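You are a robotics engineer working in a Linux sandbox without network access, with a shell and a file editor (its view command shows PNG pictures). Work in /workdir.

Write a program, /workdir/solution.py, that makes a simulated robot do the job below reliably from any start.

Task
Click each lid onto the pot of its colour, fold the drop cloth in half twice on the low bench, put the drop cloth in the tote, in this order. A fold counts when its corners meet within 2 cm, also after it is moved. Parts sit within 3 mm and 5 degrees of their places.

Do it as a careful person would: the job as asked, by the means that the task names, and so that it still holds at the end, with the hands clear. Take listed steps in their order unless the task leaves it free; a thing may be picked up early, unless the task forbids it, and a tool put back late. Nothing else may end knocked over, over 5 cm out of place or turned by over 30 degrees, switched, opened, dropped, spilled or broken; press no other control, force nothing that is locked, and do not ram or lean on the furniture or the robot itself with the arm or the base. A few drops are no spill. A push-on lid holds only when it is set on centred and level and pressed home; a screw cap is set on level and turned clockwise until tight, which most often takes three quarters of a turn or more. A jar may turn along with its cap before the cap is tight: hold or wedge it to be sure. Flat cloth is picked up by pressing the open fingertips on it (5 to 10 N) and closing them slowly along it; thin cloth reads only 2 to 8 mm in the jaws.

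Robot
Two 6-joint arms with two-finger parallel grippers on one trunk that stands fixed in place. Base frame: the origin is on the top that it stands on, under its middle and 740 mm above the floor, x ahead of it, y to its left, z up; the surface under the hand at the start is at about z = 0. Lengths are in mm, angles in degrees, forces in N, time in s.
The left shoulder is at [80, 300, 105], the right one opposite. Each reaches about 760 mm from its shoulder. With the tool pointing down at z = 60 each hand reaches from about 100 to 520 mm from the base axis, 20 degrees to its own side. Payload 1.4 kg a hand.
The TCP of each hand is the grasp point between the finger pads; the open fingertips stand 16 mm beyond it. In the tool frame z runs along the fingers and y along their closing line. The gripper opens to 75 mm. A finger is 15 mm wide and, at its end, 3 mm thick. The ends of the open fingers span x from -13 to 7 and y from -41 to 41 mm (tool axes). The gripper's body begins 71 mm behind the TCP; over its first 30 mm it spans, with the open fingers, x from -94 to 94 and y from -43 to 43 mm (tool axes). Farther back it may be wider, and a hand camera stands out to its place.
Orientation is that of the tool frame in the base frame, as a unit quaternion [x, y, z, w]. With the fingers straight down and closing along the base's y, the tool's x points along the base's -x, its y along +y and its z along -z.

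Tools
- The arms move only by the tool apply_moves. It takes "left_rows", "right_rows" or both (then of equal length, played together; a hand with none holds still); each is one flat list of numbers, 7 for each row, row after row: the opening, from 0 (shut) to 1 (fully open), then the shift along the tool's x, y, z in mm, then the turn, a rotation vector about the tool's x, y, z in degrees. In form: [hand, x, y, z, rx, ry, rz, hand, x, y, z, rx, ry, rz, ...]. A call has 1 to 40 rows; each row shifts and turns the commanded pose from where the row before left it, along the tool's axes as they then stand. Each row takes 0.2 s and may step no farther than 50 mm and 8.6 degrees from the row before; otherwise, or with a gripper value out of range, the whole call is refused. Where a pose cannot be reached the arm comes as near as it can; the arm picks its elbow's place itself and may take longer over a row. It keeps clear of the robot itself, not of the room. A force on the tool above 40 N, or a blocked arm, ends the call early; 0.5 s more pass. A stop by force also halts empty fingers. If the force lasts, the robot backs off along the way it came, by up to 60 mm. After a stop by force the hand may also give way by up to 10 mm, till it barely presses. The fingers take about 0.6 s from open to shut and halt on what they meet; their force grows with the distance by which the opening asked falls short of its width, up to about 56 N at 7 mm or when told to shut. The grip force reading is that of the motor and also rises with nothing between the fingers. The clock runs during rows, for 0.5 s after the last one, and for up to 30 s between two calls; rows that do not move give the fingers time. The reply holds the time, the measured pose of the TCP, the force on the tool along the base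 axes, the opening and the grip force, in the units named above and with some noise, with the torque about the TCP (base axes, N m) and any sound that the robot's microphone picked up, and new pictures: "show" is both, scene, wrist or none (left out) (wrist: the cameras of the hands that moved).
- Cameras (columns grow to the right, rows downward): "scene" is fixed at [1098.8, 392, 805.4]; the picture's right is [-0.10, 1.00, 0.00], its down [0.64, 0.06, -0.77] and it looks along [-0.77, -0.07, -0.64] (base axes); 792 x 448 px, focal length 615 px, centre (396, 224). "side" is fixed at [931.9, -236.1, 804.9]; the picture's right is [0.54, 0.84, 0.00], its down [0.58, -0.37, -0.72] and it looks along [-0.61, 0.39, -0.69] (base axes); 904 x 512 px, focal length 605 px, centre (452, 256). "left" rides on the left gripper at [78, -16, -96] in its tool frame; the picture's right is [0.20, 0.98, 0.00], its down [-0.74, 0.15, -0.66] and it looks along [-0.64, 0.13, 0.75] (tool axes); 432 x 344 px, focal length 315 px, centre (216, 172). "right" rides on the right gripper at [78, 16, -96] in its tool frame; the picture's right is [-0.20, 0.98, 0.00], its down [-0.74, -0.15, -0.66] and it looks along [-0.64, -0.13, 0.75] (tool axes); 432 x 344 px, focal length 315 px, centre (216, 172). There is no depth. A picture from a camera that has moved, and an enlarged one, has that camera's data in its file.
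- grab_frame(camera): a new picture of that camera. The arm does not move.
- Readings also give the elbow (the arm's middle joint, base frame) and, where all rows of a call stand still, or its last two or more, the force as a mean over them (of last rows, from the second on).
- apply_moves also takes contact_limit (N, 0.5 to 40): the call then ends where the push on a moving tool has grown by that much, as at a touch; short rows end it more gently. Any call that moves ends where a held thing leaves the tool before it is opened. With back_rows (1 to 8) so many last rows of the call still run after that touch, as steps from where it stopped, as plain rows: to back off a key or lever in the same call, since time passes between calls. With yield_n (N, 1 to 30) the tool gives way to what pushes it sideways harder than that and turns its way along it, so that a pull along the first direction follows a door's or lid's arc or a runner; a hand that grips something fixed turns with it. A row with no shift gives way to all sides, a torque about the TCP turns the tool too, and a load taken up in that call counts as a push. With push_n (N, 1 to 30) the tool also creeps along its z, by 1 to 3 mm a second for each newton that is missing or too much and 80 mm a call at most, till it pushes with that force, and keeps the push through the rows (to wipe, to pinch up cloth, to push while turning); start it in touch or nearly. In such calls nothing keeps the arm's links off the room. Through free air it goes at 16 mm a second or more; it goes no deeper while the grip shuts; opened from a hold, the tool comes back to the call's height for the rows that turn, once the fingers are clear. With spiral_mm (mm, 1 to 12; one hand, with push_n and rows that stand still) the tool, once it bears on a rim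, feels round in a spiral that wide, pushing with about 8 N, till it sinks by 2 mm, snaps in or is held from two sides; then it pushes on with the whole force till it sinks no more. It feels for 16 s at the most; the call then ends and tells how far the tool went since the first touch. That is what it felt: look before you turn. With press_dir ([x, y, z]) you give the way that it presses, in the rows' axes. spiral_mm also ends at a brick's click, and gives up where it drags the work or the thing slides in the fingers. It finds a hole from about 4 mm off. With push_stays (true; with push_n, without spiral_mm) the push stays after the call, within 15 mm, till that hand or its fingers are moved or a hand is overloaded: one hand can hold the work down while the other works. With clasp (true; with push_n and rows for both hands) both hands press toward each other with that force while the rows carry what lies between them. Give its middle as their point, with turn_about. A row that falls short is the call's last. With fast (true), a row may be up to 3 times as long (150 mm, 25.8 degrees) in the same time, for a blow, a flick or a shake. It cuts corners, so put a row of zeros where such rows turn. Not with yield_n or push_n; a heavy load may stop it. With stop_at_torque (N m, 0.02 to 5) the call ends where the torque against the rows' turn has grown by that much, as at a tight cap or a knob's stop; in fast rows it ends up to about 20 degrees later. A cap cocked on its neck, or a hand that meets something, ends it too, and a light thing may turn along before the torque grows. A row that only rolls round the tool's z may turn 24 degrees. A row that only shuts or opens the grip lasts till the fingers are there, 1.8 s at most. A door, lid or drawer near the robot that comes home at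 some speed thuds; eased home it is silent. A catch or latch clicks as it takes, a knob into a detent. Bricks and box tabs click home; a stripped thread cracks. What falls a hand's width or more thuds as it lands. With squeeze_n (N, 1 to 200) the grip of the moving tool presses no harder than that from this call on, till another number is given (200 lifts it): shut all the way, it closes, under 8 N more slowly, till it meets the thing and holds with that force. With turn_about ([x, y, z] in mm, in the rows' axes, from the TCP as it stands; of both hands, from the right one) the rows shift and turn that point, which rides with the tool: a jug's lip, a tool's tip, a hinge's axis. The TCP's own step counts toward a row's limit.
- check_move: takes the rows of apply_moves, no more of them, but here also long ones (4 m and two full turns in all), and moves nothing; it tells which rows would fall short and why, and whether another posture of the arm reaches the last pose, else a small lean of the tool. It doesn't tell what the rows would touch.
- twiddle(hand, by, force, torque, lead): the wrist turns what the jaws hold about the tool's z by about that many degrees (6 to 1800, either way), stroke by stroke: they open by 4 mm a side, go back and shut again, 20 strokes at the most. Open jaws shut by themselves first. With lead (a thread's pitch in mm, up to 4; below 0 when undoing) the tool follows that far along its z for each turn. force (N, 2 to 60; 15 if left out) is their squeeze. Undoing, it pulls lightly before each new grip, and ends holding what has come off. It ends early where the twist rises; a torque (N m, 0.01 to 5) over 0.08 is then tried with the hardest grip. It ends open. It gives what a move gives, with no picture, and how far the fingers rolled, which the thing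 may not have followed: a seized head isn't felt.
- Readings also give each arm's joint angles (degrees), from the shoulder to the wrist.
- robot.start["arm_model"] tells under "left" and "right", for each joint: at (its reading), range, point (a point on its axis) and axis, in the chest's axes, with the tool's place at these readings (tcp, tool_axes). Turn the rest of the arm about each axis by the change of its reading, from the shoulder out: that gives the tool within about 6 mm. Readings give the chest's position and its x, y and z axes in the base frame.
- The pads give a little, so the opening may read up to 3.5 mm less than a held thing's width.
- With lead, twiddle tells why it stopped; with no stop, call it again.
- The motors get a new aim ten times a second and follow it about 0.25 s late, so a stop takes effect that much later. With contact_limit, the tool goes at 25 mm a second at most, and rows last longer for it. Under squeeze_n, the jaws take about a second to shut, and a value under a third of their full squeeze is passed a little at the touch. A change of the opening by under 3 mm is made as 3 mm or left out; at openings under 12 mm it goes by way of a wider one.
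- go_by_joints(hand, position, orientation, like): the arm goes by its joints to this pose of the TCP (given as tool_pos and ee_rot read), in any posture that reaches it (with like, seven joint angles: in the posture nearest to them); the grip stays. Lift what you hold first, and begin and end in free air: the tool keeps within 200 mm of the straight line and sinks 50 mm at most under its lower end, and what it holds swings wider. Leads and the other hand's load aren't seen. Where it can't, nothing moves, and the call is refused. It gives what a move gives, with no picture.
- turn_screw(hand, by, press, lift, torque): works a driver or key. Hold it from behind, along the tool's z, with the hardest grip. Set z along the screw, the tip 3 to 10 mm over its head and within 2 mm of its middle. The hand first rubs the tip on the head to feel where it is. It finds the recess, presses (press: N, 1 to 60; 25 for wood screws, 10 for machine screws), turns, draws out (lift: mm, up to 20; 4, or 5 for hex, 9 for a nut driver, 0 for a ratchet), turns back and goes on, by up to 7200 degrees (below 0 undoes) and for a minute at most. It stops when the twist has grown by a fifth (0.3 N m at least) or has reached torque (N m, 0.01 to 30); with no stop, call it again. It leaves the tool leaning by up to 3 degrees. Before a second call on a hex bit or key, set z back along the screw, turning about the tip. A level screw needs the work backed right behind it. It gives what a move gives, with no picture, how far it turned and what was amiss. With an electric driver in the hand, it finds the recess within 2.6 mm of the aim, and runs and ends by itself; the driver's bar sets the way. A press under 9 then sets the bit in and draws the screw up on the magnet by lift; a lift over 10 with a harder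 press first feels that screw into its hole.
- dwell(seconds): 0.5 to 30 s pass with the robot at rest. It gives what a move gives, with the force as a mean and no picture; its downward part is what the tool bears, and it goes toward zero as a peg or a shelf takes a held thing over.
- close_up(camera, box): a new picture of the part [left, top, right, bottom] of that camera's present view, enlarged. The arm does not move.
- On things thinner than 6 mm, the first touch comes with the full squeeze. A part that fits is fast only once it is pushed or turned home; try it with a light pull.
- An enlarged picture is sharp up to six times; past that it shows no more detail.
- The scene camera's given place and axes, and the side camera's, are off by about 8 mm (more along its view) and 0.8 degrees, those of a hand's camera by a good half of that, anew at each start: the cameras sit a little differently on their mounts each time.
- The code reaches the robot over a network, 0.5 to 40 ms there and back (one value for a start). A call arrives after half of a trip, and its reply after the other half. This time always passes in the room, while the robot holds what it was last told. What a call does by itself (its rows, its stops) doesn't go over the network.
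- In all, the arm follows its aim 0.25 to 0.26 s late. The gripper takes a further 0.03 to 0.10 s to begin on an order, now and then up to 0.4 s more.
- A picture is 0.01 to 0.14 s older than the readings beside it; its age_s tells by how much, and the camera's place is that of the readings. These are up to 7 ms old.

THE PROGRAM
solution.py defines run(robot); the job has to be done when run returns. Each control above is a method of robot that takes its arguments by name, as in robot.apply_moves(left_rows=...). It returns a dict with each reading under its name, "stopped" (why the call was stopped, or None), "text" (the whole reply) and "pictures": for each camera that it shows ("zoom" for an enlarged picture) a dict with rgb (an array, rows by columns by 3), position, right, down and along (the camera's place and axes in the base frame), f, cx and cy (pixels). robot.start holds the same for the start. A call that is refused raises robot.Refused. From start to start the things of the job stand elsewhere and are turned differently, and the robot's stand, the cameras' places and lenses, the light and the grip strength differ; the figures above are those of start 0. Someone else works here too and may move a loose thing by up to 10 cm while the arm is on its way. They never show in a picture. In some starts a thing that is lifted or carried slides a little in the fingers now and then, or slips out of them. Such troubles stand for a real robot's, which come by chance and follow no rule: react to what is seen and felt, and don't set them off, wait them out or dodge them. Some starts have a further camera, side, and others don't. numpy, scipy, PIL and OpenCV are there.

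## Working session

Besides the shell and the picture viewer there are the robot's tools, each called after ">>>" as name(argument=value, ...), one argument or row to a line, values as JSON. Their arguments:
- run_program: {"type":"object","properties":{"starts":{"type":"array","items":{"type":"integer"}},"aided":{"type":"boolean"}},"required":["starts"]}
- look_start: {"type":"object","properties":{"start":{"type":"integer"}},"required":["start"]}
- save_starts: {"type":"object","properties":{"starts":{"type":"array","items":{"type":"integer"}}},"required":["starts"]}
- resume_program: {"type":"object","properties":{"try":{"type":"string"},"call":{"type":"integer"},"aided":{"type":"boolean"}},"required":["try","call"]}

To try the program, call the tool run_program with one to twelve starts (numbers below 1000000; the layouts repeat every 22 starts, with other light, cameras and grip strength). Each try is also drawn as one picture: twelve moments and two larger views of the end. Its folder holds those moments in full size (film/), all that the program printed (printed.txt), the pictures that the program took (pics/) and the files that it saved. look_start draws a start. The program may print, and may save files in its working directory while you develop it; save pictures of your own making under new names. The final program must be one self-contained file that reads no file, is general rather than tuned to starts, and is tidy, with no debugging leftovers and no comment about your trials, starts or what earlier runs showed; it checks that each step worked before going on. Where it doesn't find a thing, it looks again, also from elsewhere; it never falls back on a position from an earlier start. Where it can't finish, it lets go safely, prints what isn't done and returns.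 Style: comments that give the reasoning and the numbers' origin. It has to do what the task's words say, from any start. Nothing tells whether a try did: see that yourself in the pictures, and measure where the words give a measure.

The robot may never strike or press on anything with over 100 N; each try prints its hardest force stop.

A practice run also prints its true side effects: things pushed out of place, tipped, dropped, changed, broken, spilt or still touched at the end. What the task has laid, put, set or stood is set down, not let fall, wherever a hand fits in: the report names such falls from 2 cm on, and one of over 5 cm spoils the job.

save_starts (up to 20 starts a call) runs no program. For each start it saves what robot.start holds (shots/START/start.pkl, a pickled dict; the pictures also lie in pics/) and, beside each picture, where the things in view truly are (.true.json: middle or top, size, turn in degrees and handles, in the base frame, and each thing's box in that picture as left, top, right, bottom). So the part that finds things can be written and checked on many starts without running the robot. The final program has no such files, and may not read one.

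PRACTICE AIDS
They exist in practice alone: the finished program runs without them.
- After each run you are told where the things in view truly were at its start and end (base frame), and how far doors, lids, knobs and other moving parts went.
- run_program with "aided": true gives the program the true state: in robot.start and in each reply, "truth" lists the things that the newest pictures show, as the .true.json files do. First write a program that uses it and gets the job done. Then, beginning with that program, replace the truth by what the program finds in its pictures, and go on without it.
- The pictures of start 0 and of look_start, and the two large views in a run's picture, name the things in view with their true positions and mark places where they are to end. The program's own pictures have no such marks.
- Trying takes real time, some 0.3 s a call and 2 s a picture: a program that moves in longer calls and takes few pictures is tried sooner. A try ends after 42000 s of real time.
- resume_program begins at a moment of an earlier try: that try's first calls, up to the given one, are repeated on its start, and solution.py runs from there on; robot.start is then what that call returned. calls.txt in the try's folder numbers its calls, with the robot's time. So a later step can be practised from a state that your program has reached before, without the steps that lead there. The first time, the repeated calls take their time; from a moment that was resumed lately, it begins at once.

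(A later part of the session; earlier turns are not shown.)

View /workdir/view/a.png

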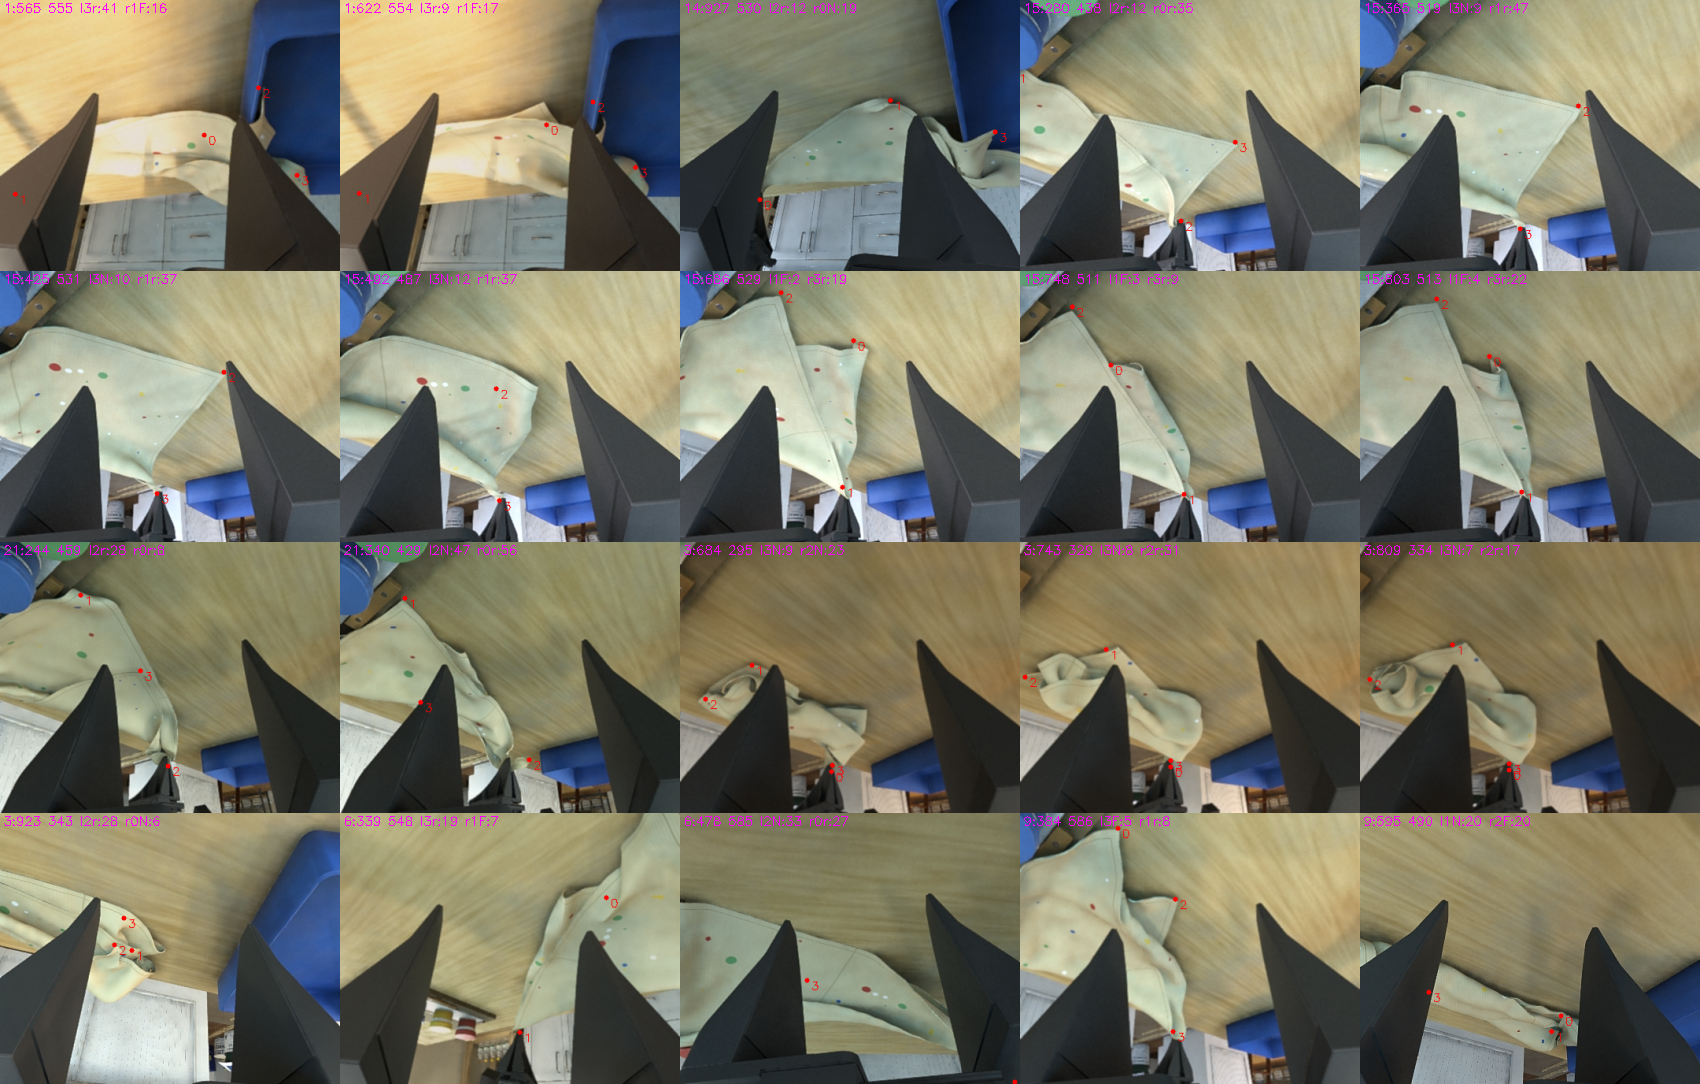

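```bash
cd /workdir; f(){ sh dev/nt.sh 103_start$1 230 | grep -v -E "## L2|shake" | awk -F: -v a=$2 -v b=$3 '$1>=a && $1<=b'; echo; }; f 15 270 292; f 15 355 379; f 15 420 444; f 9 374 399; grep ": carry" runs/103_start15/notes.txt | awk -F: '$1>=370 && $1<=378 || $1>=435 && $1<=445' | cut -c1-200; cd dev; python3 flaps.py 103 ok
```

```text
270: ## span 438 t=406 [[368,7,547],[335,-29,426],[373,368,524],[332,265,334]] [('l',2,12,2.6,'r'),('r',0,35,6.4,'r')]
270: frame [310. 160.5 0. ] -10.00 cost 13.93
275: ## flaps t=416 [[477,47,96],[378,39,49],[484,410,61],[292,304,3]] [('l',2,13,2.6,'r'),('r',0,36,6.4,'r')]
280: corners right [285.4 164.8 0. ] []
283: corners right [400.9 215.5 0. ] [Corner([285.9 308.3] in -15 angle 89 straight 0.96 hems [2.8 2.5])]
283: no approach Corner([285.9 308.3] in -15 angle 89 straight 0.96 hems [2.8 2.5]) the cloth lies out of the right hand's reach
286: corners right [290.9 52.2 0. ] []
289: corners right [230. 225.4 0. ] [Corner([284.6 313.3] in -14 angle 89 straight 0.96 hems [2. 2.6])]
292: corners right [332.6 -56.7 0. ] []
292: TROUBLE no corner of the cloth lies flat 

355: ## span 519 t=563 [[416,-52,406],[387,-85,492],[435,253,249],[371,407,534]] [('l',3,9,1.3,'N'),('r',1,47,3.7,'r')]
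355: frame [330. 160.5 0. ] -10.00 cost 15.49
360: ## flaps t=575 [[415,-34,14],[475,-104,63],[270,224,1],[506,390,70]] [('l',3,13,1.1,'N'),('r',1,57,3.7,'r')]
365: corners right [305.4 164.8 0. ] [Blunt([270.5 230.7] in -13 angle 90 straight 0.89 hems [2.9 2.8])]
368: close [Blunt([261.7 229.5] in -11 angle 94 straight 0.71 hems [3. 3.])]
368: pinch right Blunt([261.7 229.5] in -11 angle 94 straight 0.71 hems [3. 3.]) yaw -263.08 lean 40.00
371: pressed [0.4 0.7 3.6] [-0.8,-3.3,9.3] level -1.74
373: shut [280.4 230.9 7.7] 1.30 53.90
374: # shut right tip [17.7 5.2 6.9] o 1.30 {2: [20,-2,1]}
375: ! 602.20 stopped in row 13 (right hand): the held thing left the tool; the commanded pose is now the measured one ['stopped in row 13 (right hand): the held thing left the tool; the commanded pose is now the measured one']
377: TROUBLE the cloth was not carried through: stopped in row 13 (right hand): the held thing left the tool; the commanded pose is now the measured one 
379: ## trouble t=604 [[396,101,3],[506,-9,22],[405,447,39],[426,315,353]] [('l',3,8,1.1,'N'),('r',3,235,0.0,'N')]
379: frame [240. 160.5 0. ] -15.00 cost 33.63
379: frame [250. 160.5 0. ] 75.00 cost 7.99

420: ## flaps t=696 [[413,-36,14],[493,-72,86],[270,238,1],[506,387,75]] [('l',3,14,1.3,'N'),('r',1,36,3.7,'r')]
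425: corners right [305.4 164.8 0. ] []
428: corners right [420.9 215.5 0. ] []
431: corners right [310.9 52.2 0. ] []
434: corners right [250. 225.4 0. ] [Corner([264.8 248.3] in -17 angle 93 straight 1.00 hems [2.7 2.8])]
437: close [Corner([260.7 247.4] in -17 angle 92 straight 1.00 hems [3. 3.])]
437: pinch right Corner([260.7 247.4] in -17 angle 92 straight 1.00 hems [3. 3.]) yaw -262.19 lean 40.00
440: pressed [-0.9 1.8 3.5] [-1.7,-5.0,8.7] level -1.43
442: shut [276.8 249.6 8.3] 1.50 51.80
443: # shut right tip [14.6 7. 7.2] o 1.50 {2: [19,-2,7]}
444: ! 736.70 None ['right hand out of reach,approached as far as the arm can: row 4 (row 4: the arm would meet the other arm; short by 12.0 mm and 3.0 degrees)']
444: TROUBLE the cloth was not carried through: out of reach 

374: ## span 586 t=588 [[458,112,304],[381,-63,536],[526,271,310],[394,475,541]] [('l',3,5,1.7,'F'),('r',1,8,1.9,'r')]
374: frame [330. 166.7 0. ] -10.00 cost 21.59
379: ## flaps t=601 [[297,51,12],[511,-152,49],[311,155,8],[510,375,70]] [('l',3,10,1.7,'F'),('r',1,13,1.9,'r')]
384: corners right [305.4 171. 0. ] [Corner([298.8 69.1] in 4 angle 81 straight 0.57 hems [3. 3.]),Corner([308. 164.9] in 1 angle 70 straight 0.54 hems [0.8 2.6])]
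387: corners right [420.9 221.7 0. ] []
390: corners right [310.9 58.4 0. ] [Corner([300. 69.4] in 3 angle 80 straight 0.50 hems [1.7 2.8]),Corner([346.9 153.2] in -18 angle 102 straight 0.00 hems [-0.2 -0.9])]
393: corners right [250. 231.6 0. ] []
396: corners right [352.6 -50.5 0. ] []
399: close []
399: stack 0.00 Corner([278.6 48.7] in 3 hems [0. 0.]) expected [298.8 69.1 1. ]
399: TROUBLE no corner of the cloth lies flat 

374: carry {'right': array([380.,   0., 540.]), 'left': array([380., 250., 540.])} gap 9.57 clear [31, 99]
443: carry {'right': array([380.,   0., 540.]), 'left': array([380., 250., 540.])} gap 0.77 clear [31, 103]
30
```

View /workdir/view/a.png

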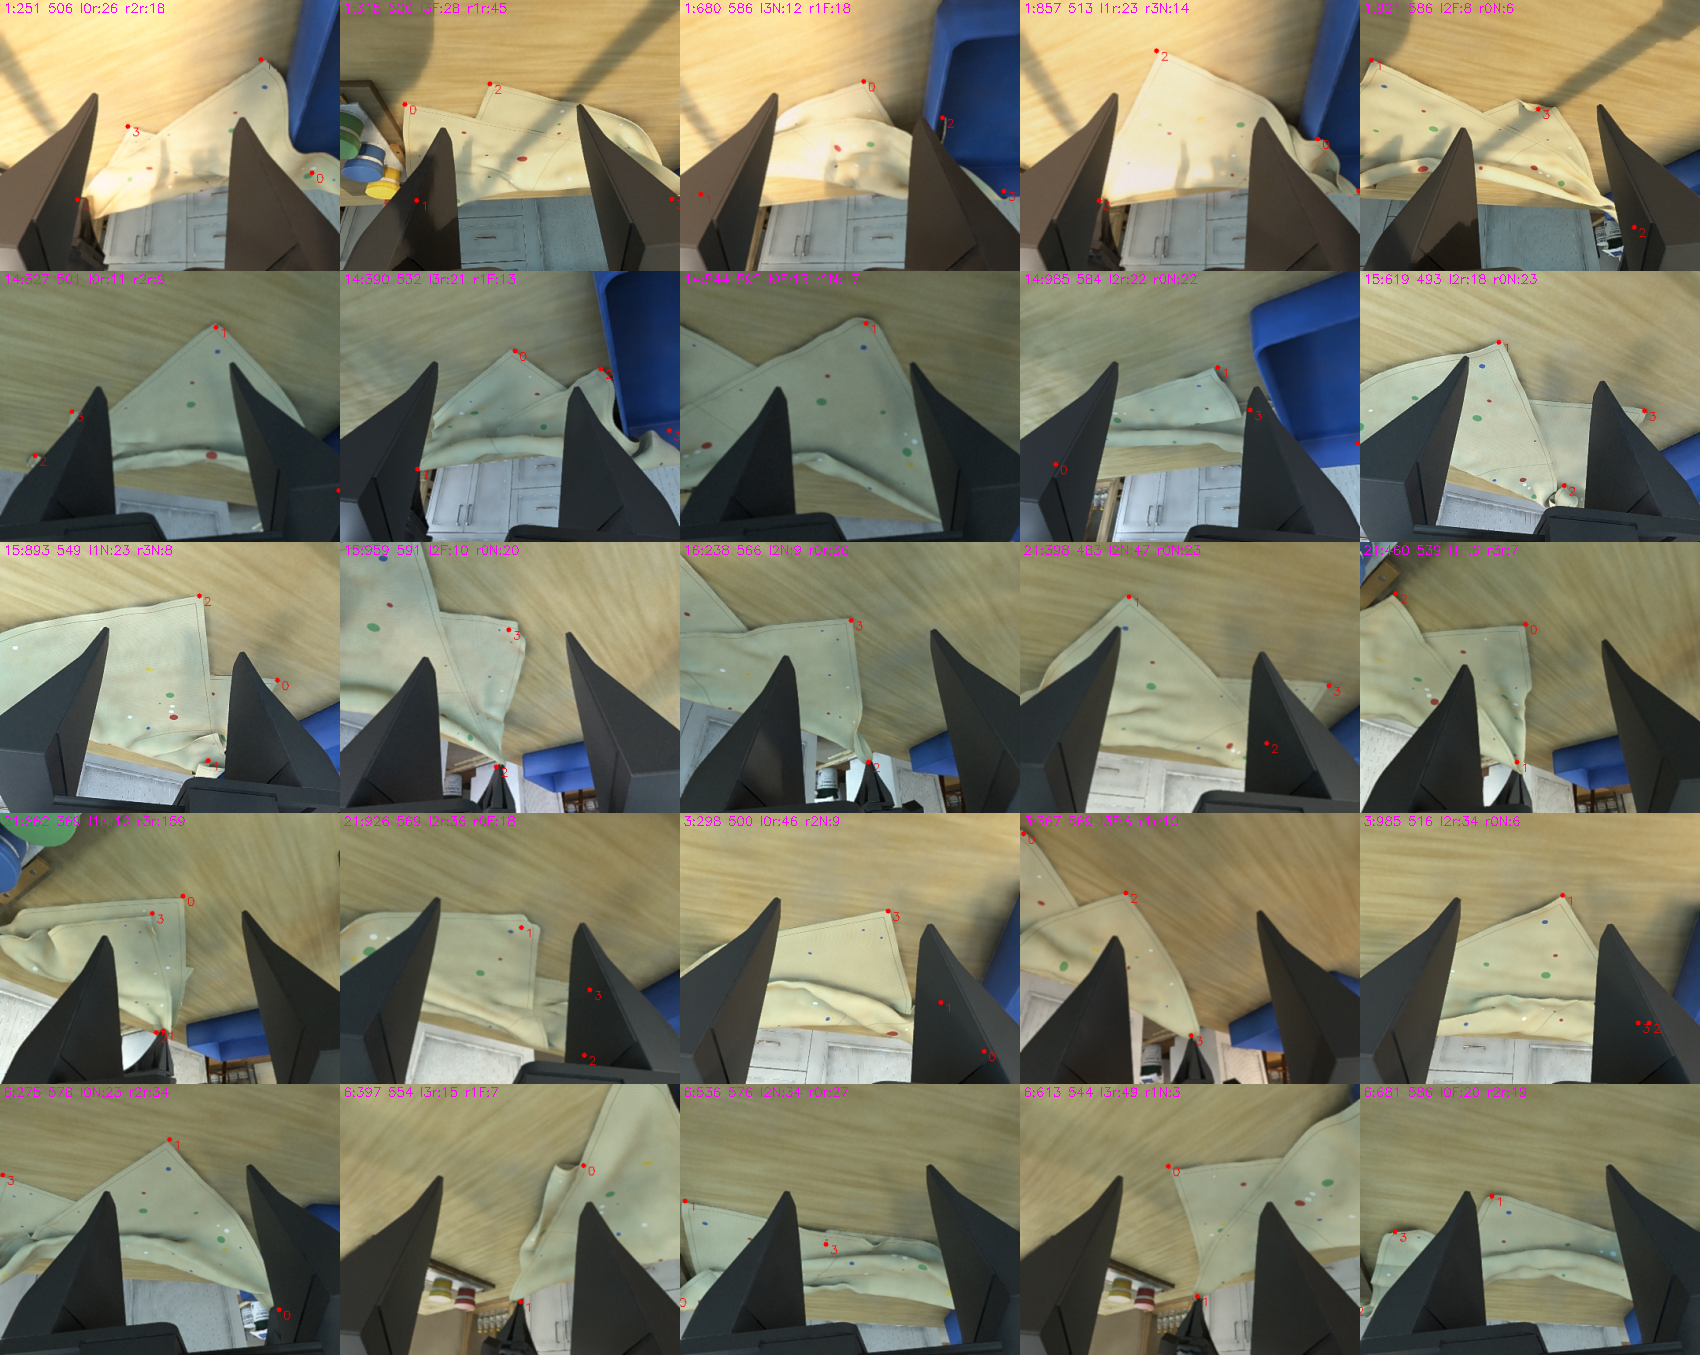

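```bash
cd /workdir; cat src/f_hands.py
```

```text
# ----------------------------------------------------------------------------
# Handling cloth: where the fingertips go matters, the hand's attitude less
# ----------------------------------------------------------------------------

def posture(arm, tip, wish, seed, rounds=4):
    """Joint angles near the seed that bring the fingertips there, with the tool's axes as
    near to the wish as the joints' ranges let them be."""
    q = seed.copy()
    low, high = arm.ends(9 * DEG)
    high[2] = 45 * DEG  # bent further, the elbow brings the hand too near the arm's foot
    for _ in range(rounds):
        points, axes, tool = arm.chain(q)
        at = points[6] + tool @ TIP
        excess = np.clip(q, low, high) - q
        # Weights in mm per radian: attitude, joint ends, size of the step.
        slopes = np.vstack([np.cross(axes, at - points[:6]).T, 8 * axes.T,
                            np.diag(40.0 * (excess != 0)), 6 * np.eye(6)])
        misfit = np.r_[tip - at, 8 * to_rotvec(wish @ tool.T), 40 * excess, np.zeros(6)]
        step = np.linalg.lstsq(slopes, misfit, rcond=None)[0]
        q += step / max(1, np.abs(step).max() / (4 * DEG))
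    return q


def through(stops, count):
    """So many points on each leg of the way through these stops."""
    return np.vstack([np.linspace(a, b, count + 1)[1:] for a, b in zip(stops, stops[1:])])


def blend(start, end, shares):
    """Tool axes so far on the way from start to end."""
    return start @ from_rotvec(to_rotvec(start.swapaxes(-1, -2) @ end) * np.clip(shares, 0, 1)[:, None])


def yaw_of(tool):
    """The yaw of tool_axes."""
    return heading(tool[..., 1]) - np.pi / 2


def shortfall(value, wanted, least):
    """A cost that grows as a value falls below what is wanted; endless below the least."""
    return np.where(value < least, np.inf, np.maximum(wanted - value, 0))


class Layer:
    """Cloth that lies anywhere on the bench up to this height."""

    def __init__(self, height):
        self.height = height

    def distance(self, points):
        return points[..., 2] - self.height


class Drape:
    """Cloth that hangs from a hand."""

    def __init__(self, tip):
        self.tip = tip

    def distance(self, points):
        return post_distance(points, self.tip, 45, self.tip[2] - 20)


class Hands(LidFitter):
    stowed = False  # whether the cloth lies in the tote

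    # -- planning -------------------------------------------------------------

    def from_front(self, points):
        """How far these places lie from the bench's front edge, 230 mm beyond the board's middle."""
        return self.board_pose[0][0] + 230 - points[..., 0]

    def from_tote(self, points):
        return box_distance(points, self.tote.place, heading(self.tote.axes[:, 0]), np.r_[Tote.HALF, 999])

    def room(self, points, overhang=0.0):
        """How far these places lie from all that stands on the bench, and from its front edge."""
        if self.stowed:
            return -self.from_tote(points) - Tote.WALL
        # The board is 310 by 170 mm. What stands on it keeps 15 mm from its edge.
        middle, yaw = self.board_pose
        above, points = points[..., 2] > 25, at_height(points, 0)
        gaps = [box_distance(points, middle, yaw, [155, 85, 999]) + 15 * above,
                self.from_tote(points), self.from_front(points) + overhang, points[..., 0] + 60,
                norm(points) - 60]
        gaps += [box_distance(points, at_height(arm.base, 0), 0, [45, 105, 999])
                 for arm in self.arms]
        gaps += [norm(points - at_height(lid.place, 0)) - Lid.RADIUS for lid in self.lids.values()]
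        return np.min(gaps, 0)

    def room_for_fingers(self, places, tools, opening):
        return np.minimum(*(self.room(places + side * (opening / 2 + 4) * tools[..., 1])
                            for side in (-1, 1)))

    @staticmethod
    def bulge(arm, tools, way, opening):
        """How far the hand stands out beyond its fingertips in this direction."""
        spheres = arm.hand_bulk(opening)
        return ((unit(way)[..., None, :] @ tools)[..., 0, :] @ (spheres[:, :3] - TIP).T
                + spheres[:, 3]).max(-1)

    def strain_aloft(self, arm, tips):
        """The cost of holding the fingertips at these places (N, 3) in the air."""
        leans = np.arange(0, 121, 12)
        tools = tool_axes(heading(tips - arm.base)[:, None] + 0 * leans, leans * DEG)
        q = arm.for_tip(tips[:, None], tools)
        cost = shortfall(arm.room_in_joints(q) / DEG, 20, 8) / 2 + leans / 60
        q = q[np.arange(len(q)), cost.argmin(1)]
        return (cost.min(1) + shortfall(self.clearance(arm, q, 0), 45, 15) / 10
                + shortfall(norm((tips - arm.base)[:, :2]), 270, 205) / 20
                + np.where(tips[:, 2] < 95, shortfall(self.from_tote(tips), 60, 25) / 8, 0))

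    def strain_at_bench(self, arm, places, yaws, spread=30, both_ways=False, opening=50,
                        fence=None, alone=False):
        """For each place the cost and the tool axes of the easiest way to touch it, facing
        within so many degrees of its yaw (or, both ways, of the opposite one). A fence is the
        way from there to where the other hand will be."""
        places, yaws = np.atleast_2d(places), np.atleast_1d(yaws)
        single = len(places) == 1
        off, back, lean = grid(np.arange(-spread, spread + 1, 5 if single else 15),
                               np.arange(1 + both_ways), np.arange(-20, 46, 5 if single else 10))
        tools = tool_axes(yaws[:, None] + (off + 180 * back) * DEG, lean * DEG + 0 * yaws[:, None])
        q = np.array([arm.for_tip(places[:, None] + up * UP, tools) for up in (0, 45)])
        cost = shortfall(arm.room_in_joints(q).min(0) / DEG, 14, 4)
        cost += np.abs(lean - 8) / 8 + np.abs(off) / 5 + 4 * back
        cost += shortfall(self.room_for_fingers(places[:, None], tools, opening), 25, 10) / 3
        if fence is not None:
            fence = np.atleast_2d(fence)[:, None]
            cost += shortfall(norm(fence) / 2 - self.bulge(arm, tools, fence, opening), 32, 20) / 2
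        rows, best = np.arange(len(places))[:, None], np.argsort(cost)[:, :150 if single else 5]
        q, cost = q[:, rows, best], cost[rows, best]
        cost += shortfall(self.clearance(arm, q[0], opening, touch=30), 25, 4) / 3
        if single and not alone:
            cost += shortfall(self.gap_between(arm, q).min(0), 35, 8) / 3
        return cost.min(1), tools[rows[:, 0], best[rows[:, 0], cost.argmin(1)]]

    def plan_touch(self, arm, place, yaw, **options):
        cost, tools = self.strain_at_bench(arm, place, yaw, **options)
        if np.isinf(cost[0]):
            raise Trouble(f"the cloth lies out of the {arm.name} hand's reach")
        return tools[0]

    # -- moving ---------------------------------------------------------------

    def tip_path(self, arm, tips, wish=None):
        """A joint path along these fingertip places. The attitude goes over to a new wish,
        and as the hand rises to fingers that point outward, which reach highest."""
        # The wrist cannot hold the hand up right in front of its own foot.
        out = (tips - arm.base) * [1, 1, 0]
        tips = tips + unit(out) * np.maximum(np.minimum(215, 120 + tips[:, 2] / 2) - norm(out), 0)[:, None]
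        old, arm.wish = arm.wish, arm.wish if wish is None else wish
        lows = pose_line((UP, old), (UP, arm.wish), len(tips) + 1)[1][1:]
        # Rolled so, the jaws lie flat in the plane of the hanging cloth.
        roll = -70 * DEG * np.sin(arm.hold.yaw) if arm.hold else 0.0
        highs = tool_axes(heading(tips - arm.base), 70 * DEG + 0 * tips[:, 2]) @ turn(2, roll)
        axes = blend(lows, highs, (tips[:, 2] - 130) / 380)
        path = [arm.q]
        for tip, wanted in zip(tips, blend(arm.pose[1], axes, np.arange(1, len(tips) + 1) / 20)):
            path.append(posture(arm, tip, wanted, path[-1]))
        place, tool = arm.forward(np.array(path[1:]))
        if norm(place + tool @ TIP - tips).max() > 40:
            raise Trouble(f"the {arm.name} arm cannot reach")

    def carry(self, ways, wishes=None, speed=150.0, rest=0, ease=(2, 3)):
        """Moves these arms' fingertips together through their stops."""
        paths = {arm: self.tip_path(arm, through([arm.tip, *stops], max(4, 48 // len(stops))),
                                    (wishes or {}).get(arm)) for arm, stops in ways.items()}
        arm = next(iter(paths))
        note('carry', {a.name: ways[a][-1] for a in ways}, 'gap', self.gap_between(arm, paths[arm], paths.get(self.other(arm))).min(), 'clear', [int(self.clearance(a, paths[a], touch=60).min()) for a in paths])
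        if not self.follow(paths, speed, rest, ease):
            raise Trouble(f"the cloth was not carried through: {self.stop}")

    def among(self, cloth, move):
        """Makes a free move that also keeps off the cloth."""
        things, self.things = self.things, self.things + cloth
        try:
            return move()
        finally:
            self.things = things

    def look_at(self, arm, target, yaw, cloth, distance=270):
        """A picture of a place from about that far, as steep as can be, facing about this way;
        None if the camera cannot get there."""
        off, lean, far = grid(np.arange(-90, 91, 15), np.arange(-25, 46, 10),
                              np.arange(220, 461, 40))
        tools, mount = tool_axes(yaw + off * DEG, lean * DEG), self.mounts[arm]
        sight = tools @ (mount.ray(mount.size * [0.5, 0.28]) @ mount.tool)
        q = arm.inverse(target - far[:, None] * sight - tools @ mount.mount[0], tools)
        cost = np.abs(off) / 12 + np.abs(far - distance) / 30 + 12 * (1 + sight[:, 2])
        cost += shortfall(arm.room_in_joints(q) / DEG, 12, 4)
        # Pots and tote, 62 mm high, should not stand in the line of sight.
        cost += shortfall(self.room(target + 62 * sight / sight[:, 2:]), 45, -np.inf) / 6

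        def go():
            free = np.flatnonzero(self.is_free(arm, q, 20))
            for k in free[np.argsort(cost[free])][:8]:
                path = self.route(arm, q[k])
                if path is not None and self.follow({arm: path}, 260):
                    return self.hand_shot(arm)
            return None

        return self.among(cloth, go)

    def press_on(self, arm, place, tool, force):
        """From just above: presses the fingertips on the cloth. False if one stands on a thing."""
        self.straight(arm, place + 7 * UP - tool @ TIP, tool, speed=50, rest=1)
        self.settle(arm, place + 6 * UP, 3, 3)
        self.dip(arm, arm.tip[2] - place[2])
        self.bear(arm, -force * UP)
        arm.wish = tool
        note('pressed', arm.tip - place, self.reply[arm.name + '_force'], 'level', np.arcsin(arm.pose[1][2, 1]) / DEG)
        # The joints' friction adds up to 7 N to what the press reads.
        if self.reply[arm.name + "_force"][2] > force + 11:
            self.bear(arm, 0 * UP, 2)
            return False
        return True

    def sweep_finger(self, arm, sweep):
        """Narrows the jaws while the hand moves along, so that one fingertip stays where it is
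        and the other goes about this way. The jaws follow only steps of over 3 mm."""
        place, tool = arm.pose
        line = at_height(tool[:, 1], 0) * np.sign(tool[:, 1] @ sweep)
        steps = norm(sweep) * np.r_[np.linspace(0, 1, int(norm(sweep) / 3.4) + 1)[1:], 1, 1]
        aims = self.aims_for(arm, arm.inverse(place + np.outer(steps, line) / 2, tool))
        self.send({arm: aims}, {arm: (arm.opening - steps) / JAW})

    def shut_on_cloth(self, arm, force, sweep):
        if sweep.any():
            self.sweep_finger(arm, sweep)
        # Under squeeze_n the jaws shut slowly, and then keep squeezing as the cloth gives.
        # Rows that stand quite still would each wait for the fingers.
        stir = np.outer(np.arange(8) % 2, np.eye(6)[5]) * 0.3 * DEG
        if not self.send({arm: arm.aim + stir}, {arm: np.zeros(8)}, squeeze_n=50):
            self.bear(arm, -force * UP)
            self.send({arm: [arm.aim] * 2}, squeeze_n=50)
        self.bear(arm, 0 * UP, 2)
        note('shut', arm.tip, arm.opening, arm.squeeze)
        return arm.opening >= 0.6  # empty jaws read 0, a single layer about 1.5 mm
```

```bash
cd /workdir; cat src/i_fold.py | head -330
```

```text
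# ----------------------------------------------------------------------------
# Folding: the cloth hangs by one edge, its lower half is dragged onto the bench,
# and the hands come back over it to the lower edge.
# ----------------------------------------------------------------------------

HALF_LONG = LENGTH / 2 - 4  # the bend takes up a little
# A hanging edge digs in and rolls under, unless it is dragged for about 100 mm while it barely
# bears on the bench. The hands' way for that: ahead of where the edge comes to lie, and up from
# where it just touches.
DRAG_WAY = ((-85, 8), (115, -52))
# Round the second fold the outer layer needs about 16 mm more than the inner one. So the first
# fold sets the inner one off to the near side, and the two pairs of corners share that.
OFFSET = 12.0
# For the second fold the hands lift the far side and so drag the near one toward them, to about
# this far from where the far side lay. There the far hand reaches it.
DRAGGED = 190.0
# The hands' stops, as ahead, in from the side's ends, up and the share of their turn: from where
# the far side lay, and then from the near one. The arc keeps the cloth taut, or it would crease
# short of its middle. The side itself stays slack, or its hem would stay flopped over.
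SIDE_WAY = ((35, 30, 45, 0), (0, 30, 110, 0.1), (-30, 30, 190, 0.25))
ARC_OVER = ((-155, 30, 150, 0.45), (-105, 30, 125, 0.65))
ARC_DOWN = ((-80, 30, 98, 0.85), (-58, 28, 64, 1), (-42, 22, 40, 1))
ARC_END = ((-26, 17, 22, 1), (-26, 3, 14, 1))
# The corners have to meet within 20 mm, of which the stack's height takes some.
GAP_ALLOWED = 17.0
PATIENCE = 1700.0  # s on the robot's clock, after which the cloth gets no new attempt


def outline_fits(charts, frames, pairs):
    """For each frame, how many of these pairs of places show cloth and wood, in this order."""
    # 1 is cloth, -1 wood, 0 unseen.
    evidence = np.clip(sum(2 * chart.cloth - chart.seen for chart in charts), -1, 1)
    return sum(np.maximum(np.minimum(charts[0].at(evidence, frames(*inner)),
                                     -charts[0].at(evidence, frames(*outer))), 0)
               for inner, outer in pairs)


def fit_edge(charts, frame, width):
    """The frame near this one whose open edge and sides part cloth from wood best, or None."""
    ahead, across, skew = grid(np.arange(-100, 171, 5), np.arange(-70, 71, 5), np.arange(-32, 33, 2) * DEG)
    frames = Frames(frame(ahead, width / 2 + across), frame.yaw + skew, frame.side)
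    frames.origin = frames(0, -width / 2)
    if not charts:
        return None
    pairs = [((7, at), (-7, at)) for at in np.linspace(10, width - 10, 20)]
    pairs += [((at, side + way), (at, side - way)) for at in np.linspace(10, 100, 7)
              for side, way in ((0, 7), (width, -7))]
    fits = outline_fits(charts, frames, pairs)
    fits -= np.abs(across) / 60  # with no side in view, the cloth is where it was meant to be
    near = fits > fits.max() - 1
    note('fit', fits.max(), near.sum(), frames.origin[near].mean(0), frames.origin[near].std(0), frames.yaw[near].mean() / DEG)
    if fits.max() < 8:
        return None
    return Frames(frames.origin[near].mean(0), frames.yaw[near].mean(), frame.side)


class Folder(Spreader):
    doubts = 0  # how often a stack's top corner did not show

    # A frame's origin is the far hand's corner of an edge; the rest of the cloth lies ahead.

    def inward(self, arm, frame):
        """The bisector of the edge's corner on this arm's side."""
        return frame.yaw + (1 if arm is self.far else -1) * frame.side * np.pi / 4

    def corner_of(self, arm, frame, width):
        return Corner(frame(0, width * (arm is self.near)), self.inward(arm, frame))

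    def frame_of(self, corners):
        """The frame whose edge runs between these two corners, and that edge's length."""
        far, near, side = corners[self.far].place, corners[self.near].place, self.near.side
        return Frames(at_height(far, 0), heading(near - far) - side * np.pi / 2, side), norm(near - far)

    def side_of(self, frame):
        """The frame of the far side of the cloth that is folded once."""
        return Frames(frame(HALF_LONG), frame.yaw + frame.side * np.pi / 2, frame.side)

    def fence(self, arm, frame, span):
        """The way from this hand to the other one on an edge."""
        return frame(0, span if arm is self.far else -span) - frame(0)

    def strain_at_corner(self, arm, frames, width, pinch, **options):
        corner = self.corner_of(arm, frames, width)
        return self.strain_at_bench(arm, pinch.place(corner), corner.inward + pinch.yaw, spread=15,
                                    opening=pinch.opening, alone=True, **options)[0]

    def strain_at_edge(self, frames):
        return sum(self.strain_at_corner(arm, frames, WIDTH, nip(1, frames.side), both_ways=True,
                                         fence=self.fence(arm, frames, SHORT)) for arm in self.arms)

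    def strain_at_end(self, frames):
        """At the end of the second fold the far arm is stretched and its wrist wound up, and the
        near arm is cramped."""
        side = self.side_of(frames)
        far, near = ((side(DRAGGED - 17, across) - arm.base)[..., :2]
                     for arm, across in ((self.far, 17), (self.near, HALF_LONG - 17)))
        roll = np.abs(wrap(heading(far) - frames.yaw + frames.side * np.pi / 4)) / DEG
        return (shortfall(-norm(far), -600, -750) / 8 + shortfall(norm(near), 260, 195) / 8
                + shortfall(-roll, -100, -150) / 4)

    def strain_of_both_folds(self, frames):
        side = self.side_of(frames)
        return self.strain_at_edge(frames) + self.strain_at_end(frames) + sum(
            self.strain_at_corner(arm, side, HALF_LONG, nip(2, -side.side)) for arm in self.arms)

    def plan_fold(self):
        """The frame in which the cloth's lower edge is to lie."""
        def lying(f):
            # No finger comes to the fold's near end, so that may lie right at the bench's edge.
            rooms = [np.min([self.room(f(ahead, share * WIDTH), 45 * share) for share in np.linspace(0, 1, 4)], 0)
                     for ahead in (DRAG_WAY[0][0], -10, LENGTH / 4, LENGTH / 2)]
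            return self.strain_at_end(f) + shortfall(rooms[0], 30, -5) / 5 + sum(
                shortfall(room, 50, 12) / 5 + shortfall(room, 25, 12) for room in rooms[1:])

        def holding(f):
            # If it must be, a hand begins its drag a little late.
            return sum(self.strain_aloft(arm, f(0.54 * LONG, across, 0.45 * LONG))
                       + np.minimum(*(self.strain_aloft(arm, f(DRAG_WAY[0][0] + late, across, LONG - 20)) + late / 2
                                      for late in (0, 30)))
                       for arm, across in ((self.far, 22), (self.near, WIDTH - 22)))

        def folding(f):
            return sum(self.strain_of_both_folds(Frames(f(ahead), f.yaw, f.side))
                       for ahead in (-10, 15)) / 2 - self.strain_at_end(f)

        return cheapest(self.frames(np.arange(-45, 46, 5), 10), lying, holding, folding)

    def carry_edge(self, frame, width, span, stops, sags=(0, 0), **options):
        """Takes the held edge through these places (ahead, up); each hand lower by its sag."""
        ways = {arm: [frame(ahead, (width + side * span) / 2, up - sag) for ahead, up in stops]
                for arm, side, sag in zip((self.far, self.near), (-1, 1), sags)}
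        self.carry(ways, **options)

    def look_back(self, arm, frame, width):
        """The hand turns about its fingertips till its camera sees the lower edge."""
        yaw, lean, swing = grid(np.arange(60, 151, 10), np.arange(-30, 46, 10), np.arange(-45, 46, 10))
        inward = np.sign(self.inward(arm, frame) - frame.yaw)
        tools = tool_axes(frame.yaw + inward * yaw * DEG, lean * DEG, swing * DEG)
        q, mount = arm.for_tip(arm.tip, tools), self.mounts[arm]
        edge = frame(*grid(np.array([-40, 20, 80]), np.linspace(-30, width + 30, 9)))
        seen = (edge - arm.tip) @ tools @ mount.tool.T + mount.tcp + mount.tool @ TIP
        # The shut fingers hide a wedge below their tips.
        across, down = np.moveaxis(mount.pixel(seen) - mount.pixel(mount.tcp + mount.tool @ TIP), -1, 0)
        share = (mount.shows(seen, 8) & (np.abs(across) > 0.6 * down + 15)).mean(1)
        cost = (30 * (1 - share) + yaw / 30 + np.hypot(lean, swing) / 20
                + shortfall(arm.room_in_joints(q) / DEG, 12, 5)
                + shortfall(self.gap_between(arm, q), 40, 20) / 4)
        best = cost.argmin()
        note('look back', arm.name, cost[best], share[best], yaw[best], lean[best], swing[best])
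        if np.isfinite(cost[best]) and share[best] > 0.15:
            _, axes = pose_line(arm.pose, (arm.pose[0], tools[best]))
            path = arm.for_tip(arm.tip, axes)
            self.follow({arm: path if arm.room_in_joints(path).min() > 0 else joint_line(arm.q, q[best])})
            return self.hand_shot(arm)
        return None

    def lay_lower_half(self, frame, width, span, hang, sags, wishes):
        """Gives the frame in which the lower edge has come to lie, if it shows."""
        (back, high), (ahead, low) = DRAG_WAY
        self.carry_edge(frame, width, span, [(back, hang + 30)], sags, wishes=wishes, speed=180,
                        rest=2, ease=GENTLY)
        see(self, 'hang')
        self.carry_edge(frame, width, span, [(back + 3, hang + high), (ahead, hang + low),
                                             (0.55 * hang, 0.5 * hang)], sags, speed=130)
        shots = [self.look_back(arm, frame, width) for arm in (self.far, self.near)]
        charts = [self.chart(shot, frame(50, width / 2), width / 2 + 130, 2.5) for shot in shots if shot]
        see(self, 'half')
        return fit_edge(charts, frame, width)

    def left_behind(self, arm, corner):
        """Raises a pinch, inward so that it draws at nothing, and looks whether a lower layer
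        still lies there."""
        inward = along(corner.inward)
        self.carry({arm: [arm.tip + 30 * UP + 45 * inward]}, speed=80)
        chart = self.chart(self.hand_shot(arm), corner.place, 70, 1.0)
        offsets, eye = chart.places - corner.place, chart.shot.place
        wedge = offsets @ inward > np.abs(offsets @ np.cross(UP, inward)) - 8
        # The held tips stick out of the jaws by up to 25 mm. Lines of sight beyond that are clear.
        passing = chart.places + (eye - chart.places) * arm.tip[2] / eye[2]
        wedge &= (passing - arm.tip) @ inward < -28
        note('behind', chart.cloth[wedge].sum(), 'of', chart.seen[wedge].sum())
        return chart.cloth[wedge].sum() > 100

    def take_stack(self, arm, corner, pinch, layered=False, **options):
        """Pinches all the layers at a corner that lies about there. Gives the corner as seen.
        Several layers read over 2 mm in the jaws."""
        for _ in range(5):
            tool, chart = self.approach(arm, corner, pinch, **options)
            seen = chart.stack(corner, 40)
            if not seen:
                self.set_jaws({arm: JAW})
                shot = self.look_at(arm, corner.place, corner.inward, self.drapes(50))
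                corner = shot and self.chart(shot, corner.place, 170).stack(corner, 105) or corner
            elif norm(seen.place - corner.place) > 25:
                corner = seen
            elif self.close_on(arm, seen, pinch, tool):
                if not layered or arm.opening > 2 and not self.left_behind(arm, seen):
                    return seen
                self.set_down_on({arm: seen})
                corner = seen
        raise Trouble("a corner of the cloth is not to be had")

    def find_lower_corners(self, frame, width, span):
        """The hands creep back toward the lower edge till their cameras have its corners."""
        found = {}
        for ahead, up in ((60, 50), (35, 30), (15, 25)):
            self.carry_edge(frame, width, span, [(ahead, up)], speed=80)
            for arm in self.arms:
                expected = self.corner_of(arm, frame, width)
                corner = self.chart(self.hand_shot(arm), expected.place, 90, 0.75).stack(expected, 45)
                note('lower', arm.name, expected.place, corner)
                if corner and corner.hemmed:
                    found[arm] = corner
            if len(found) == 2:
                break
        return found

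    def span_of(self, width):
        """The hands' distance when they hold an edge of this width."""
        return width - sum(arm.hold.inset[0] for arm in self.arms)

    def double_over(self, frame, width, strain, both_ways=False):
        """Brings the held edge over the lower one. Gives that one's corners, if they lie flat
        and where the strain of what follows is low."""
        arms, span, hang = (self.far, self.near), self.span_of(width), LONG - 11
        wishes = {arm: self.plan_touch(arm, frame(25, (width + side * span) / 2),
                                       self.inward(arm, frame) + arm.hold.yaw, alone=True, both_ways=both_ways,
                                       fence=self.fence(arm, frame, span))
                  for arm, side in zip(arms, (-1, 1))}
        aimed, missed, least = frame, [], strain(frame)[0]
        sags = np.zeros(2)  # how much lower each hand must go
        for attempt in range(7):
            if self.near.tip[2] < 300:
                self.carry_edge(aimed, width, span - 15, [(60, 120), (130, 0.75 * hang), (20, hang + 30)],
                                wishes=wishes, speed=180)
            laid = self.lay_lower_half(aimed, width, span, hang, sags, wishes) or frame
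            if max(norm(laid(0, at) - frame(0, at)) for at in (0, width)) < 50 + 10 * attempt:
                # Held cloth hangs straight down, so the hands must stay lower than they are
                # ahead, or the bend rolls too far.
                over = Frames(laid(0, OFFSET), laid.yaw, laid.side)
                self.carry_edge(over, width, span, [(0.5 * hang, 0.45 * hang), (0.3 * hang, 0.26 * hang)],
                                speed=130)
                lower = self.find_lower_corners(over, width, span)
                missed += [arm for arm in arms if arm not in lower]
                if max(map(missed.count, arms)) > 3:
                    break
                if len(lower) == 2:
                    laid = self.frame_of(lower)[0]
                    note('strain', strain(laid)[0], 'planned', least)
                    if strain(laid)[0] < least + 10 * (1 + attempt):
                        return lower
            # A side that hangs short touches late, and so lands too far ahead.
            ahead, across = np.transpose([frame.measure(laid(0, at)) - [0, at] for at in (0, width)])
            note('laid', ahead, across, 'sags', sags)
            # It lands 2 mm farther back for each mm of sag, and a tilt swings it sideways.
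            change = np.clip(sags + 0.45 * ahead, -45, 85) - sags
            sags = sags + change
            aimed = Frames(aimed(0, -across.mean() - 1.5 * (change[0] - change[1])), frame.yaw, frame.side)
        # A hold that is twisted after all folds its side of the cloth over.
        max(arms, key=missed.count).hold.fit = False
        return None

    def change_ends(self, lower):
        """The hands put their worn holds down and nip the lower corners. Gives their distance."""
        frame, width = self.frame_of(lower)
        self.carry_edge(frame, width, self.span_of(width), [(130, 80), (145, 30)], speed=130)
        self.let_go(self.arms, 45)
        see(self, 'put')
        self.pat(lower)
        taken = {arm: self.take_stack(arm, lower[arm], nip(1, frame.side), spread=15, both_ways=True,
                                      fence=self.fence(arm, frame, width - 20))
                 for arm in (self.far, self.near)}
        for arm in self.arms:
            arm.hold.neat = arm.hold.fit = True
        see(self, 'nipped')
        return self.frame_of(taken)[1]

    def set_down_on(self, lower, shift=0.0):
        """Lets the held corners go onto these, which the last of the way may draw along."""
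        def tips(up):
            return {arm: c.place + turn(2, c.inward) @ arm.hold.inset + shift + up * UP
                    for arm, c in lower.items()}

        self.carry({arm: [tip] for arm, tip in tips(18).items()}, speed=50, rest=1)
        for arm, corner in lower.items():
            lower[arm] = self.chart(self.hand_shot(arm), corner.place, 80, 0.75).stack(corner, 22) or corner
            see(self, 'near', arm, lower[arm], False)
        self.carry({arm: [tip] for arm, tip in tips(9).items()}, speed=50, rest=1)
        for arm, tip in tips(7).items():
            self.settle(arm, tip, 2, 3)
            note('placed', arm.name, arm.tip - tip, 'yaw off', wrap(yaw_of(arm.pose[1]) - lower[arm].inward - arm.hold.yaw) / DEG, 'inset', arm.hold.inset, 'lower', lower[arm], 'clear', self.clearance(arm, arm.q, touch=30))
            see(self, 'placed', arm, lower[arm])
        see(self, 'placed')
        self.let_go(list(lower), 45)

    def pat(self, corners):
        """A pinch leaves its corner curled up. The hands stroke it outward and down."""
        def move(speed, *stops):
            self.carry({arm: [c.place + inset * along(c.inward) + up * UP for inset, up in stops]
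                        for arm, c in corners.items()}, speed=speed, rest=1)

        self.set_jaws({arm: 14 for arm in corners}, 2)
        move(90, (46, 40), (44, 19))
        move(40, (20, 10), (14, 3))
        for arm in corners:
            self.bear(arm, -6 * UP)
            note('pat', arm.name, (arm.tip - corners[arm].place) @ turn(2, corners[arm].inward), self.reply[arm.name + '_force'])
            self.bear(arm, 0 * UP, 2)
        move(90, (12, 20), (12, 45))
        self.set_jaws({arm: 45 for arm in corners})

    # -- checking the corners ---------------------------------------------------

    def measure_stack(self, arm, corner, layers):
        """A stack's corner as seen from above, with its top layer's if that shows."""
        self.set_jaws({arm: JAW})
        for distance, reach in ((220, 45), (340, 110), (220, 45)):
            shot = self.look_at(arm, corner.place + 20 * along(corner.inward), corner.inward,
                                self.drapes(35), distance)
            seen = shot and self.chart(shot, corner.place, reach + 80).stack(corner, reach)
            corner = seen or corner
            if seen and distance < 300:
                shot = self.enlarge(shot, box_corners(corner.place + 35 * along(corner.inward), [70, 70, 5]))
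                chart = self.chart(shot, corner.place, 110, 0.5, layers * LAYER - 1)
                corner = chart.stack(corner, 15) or corner
                corner.top = chart.top_corner(corner)
                see(self, 'measured %s' % (None if corner.top is None else corner.top @ turn(2, corner.inward)), arm, corner, False)
                break
```

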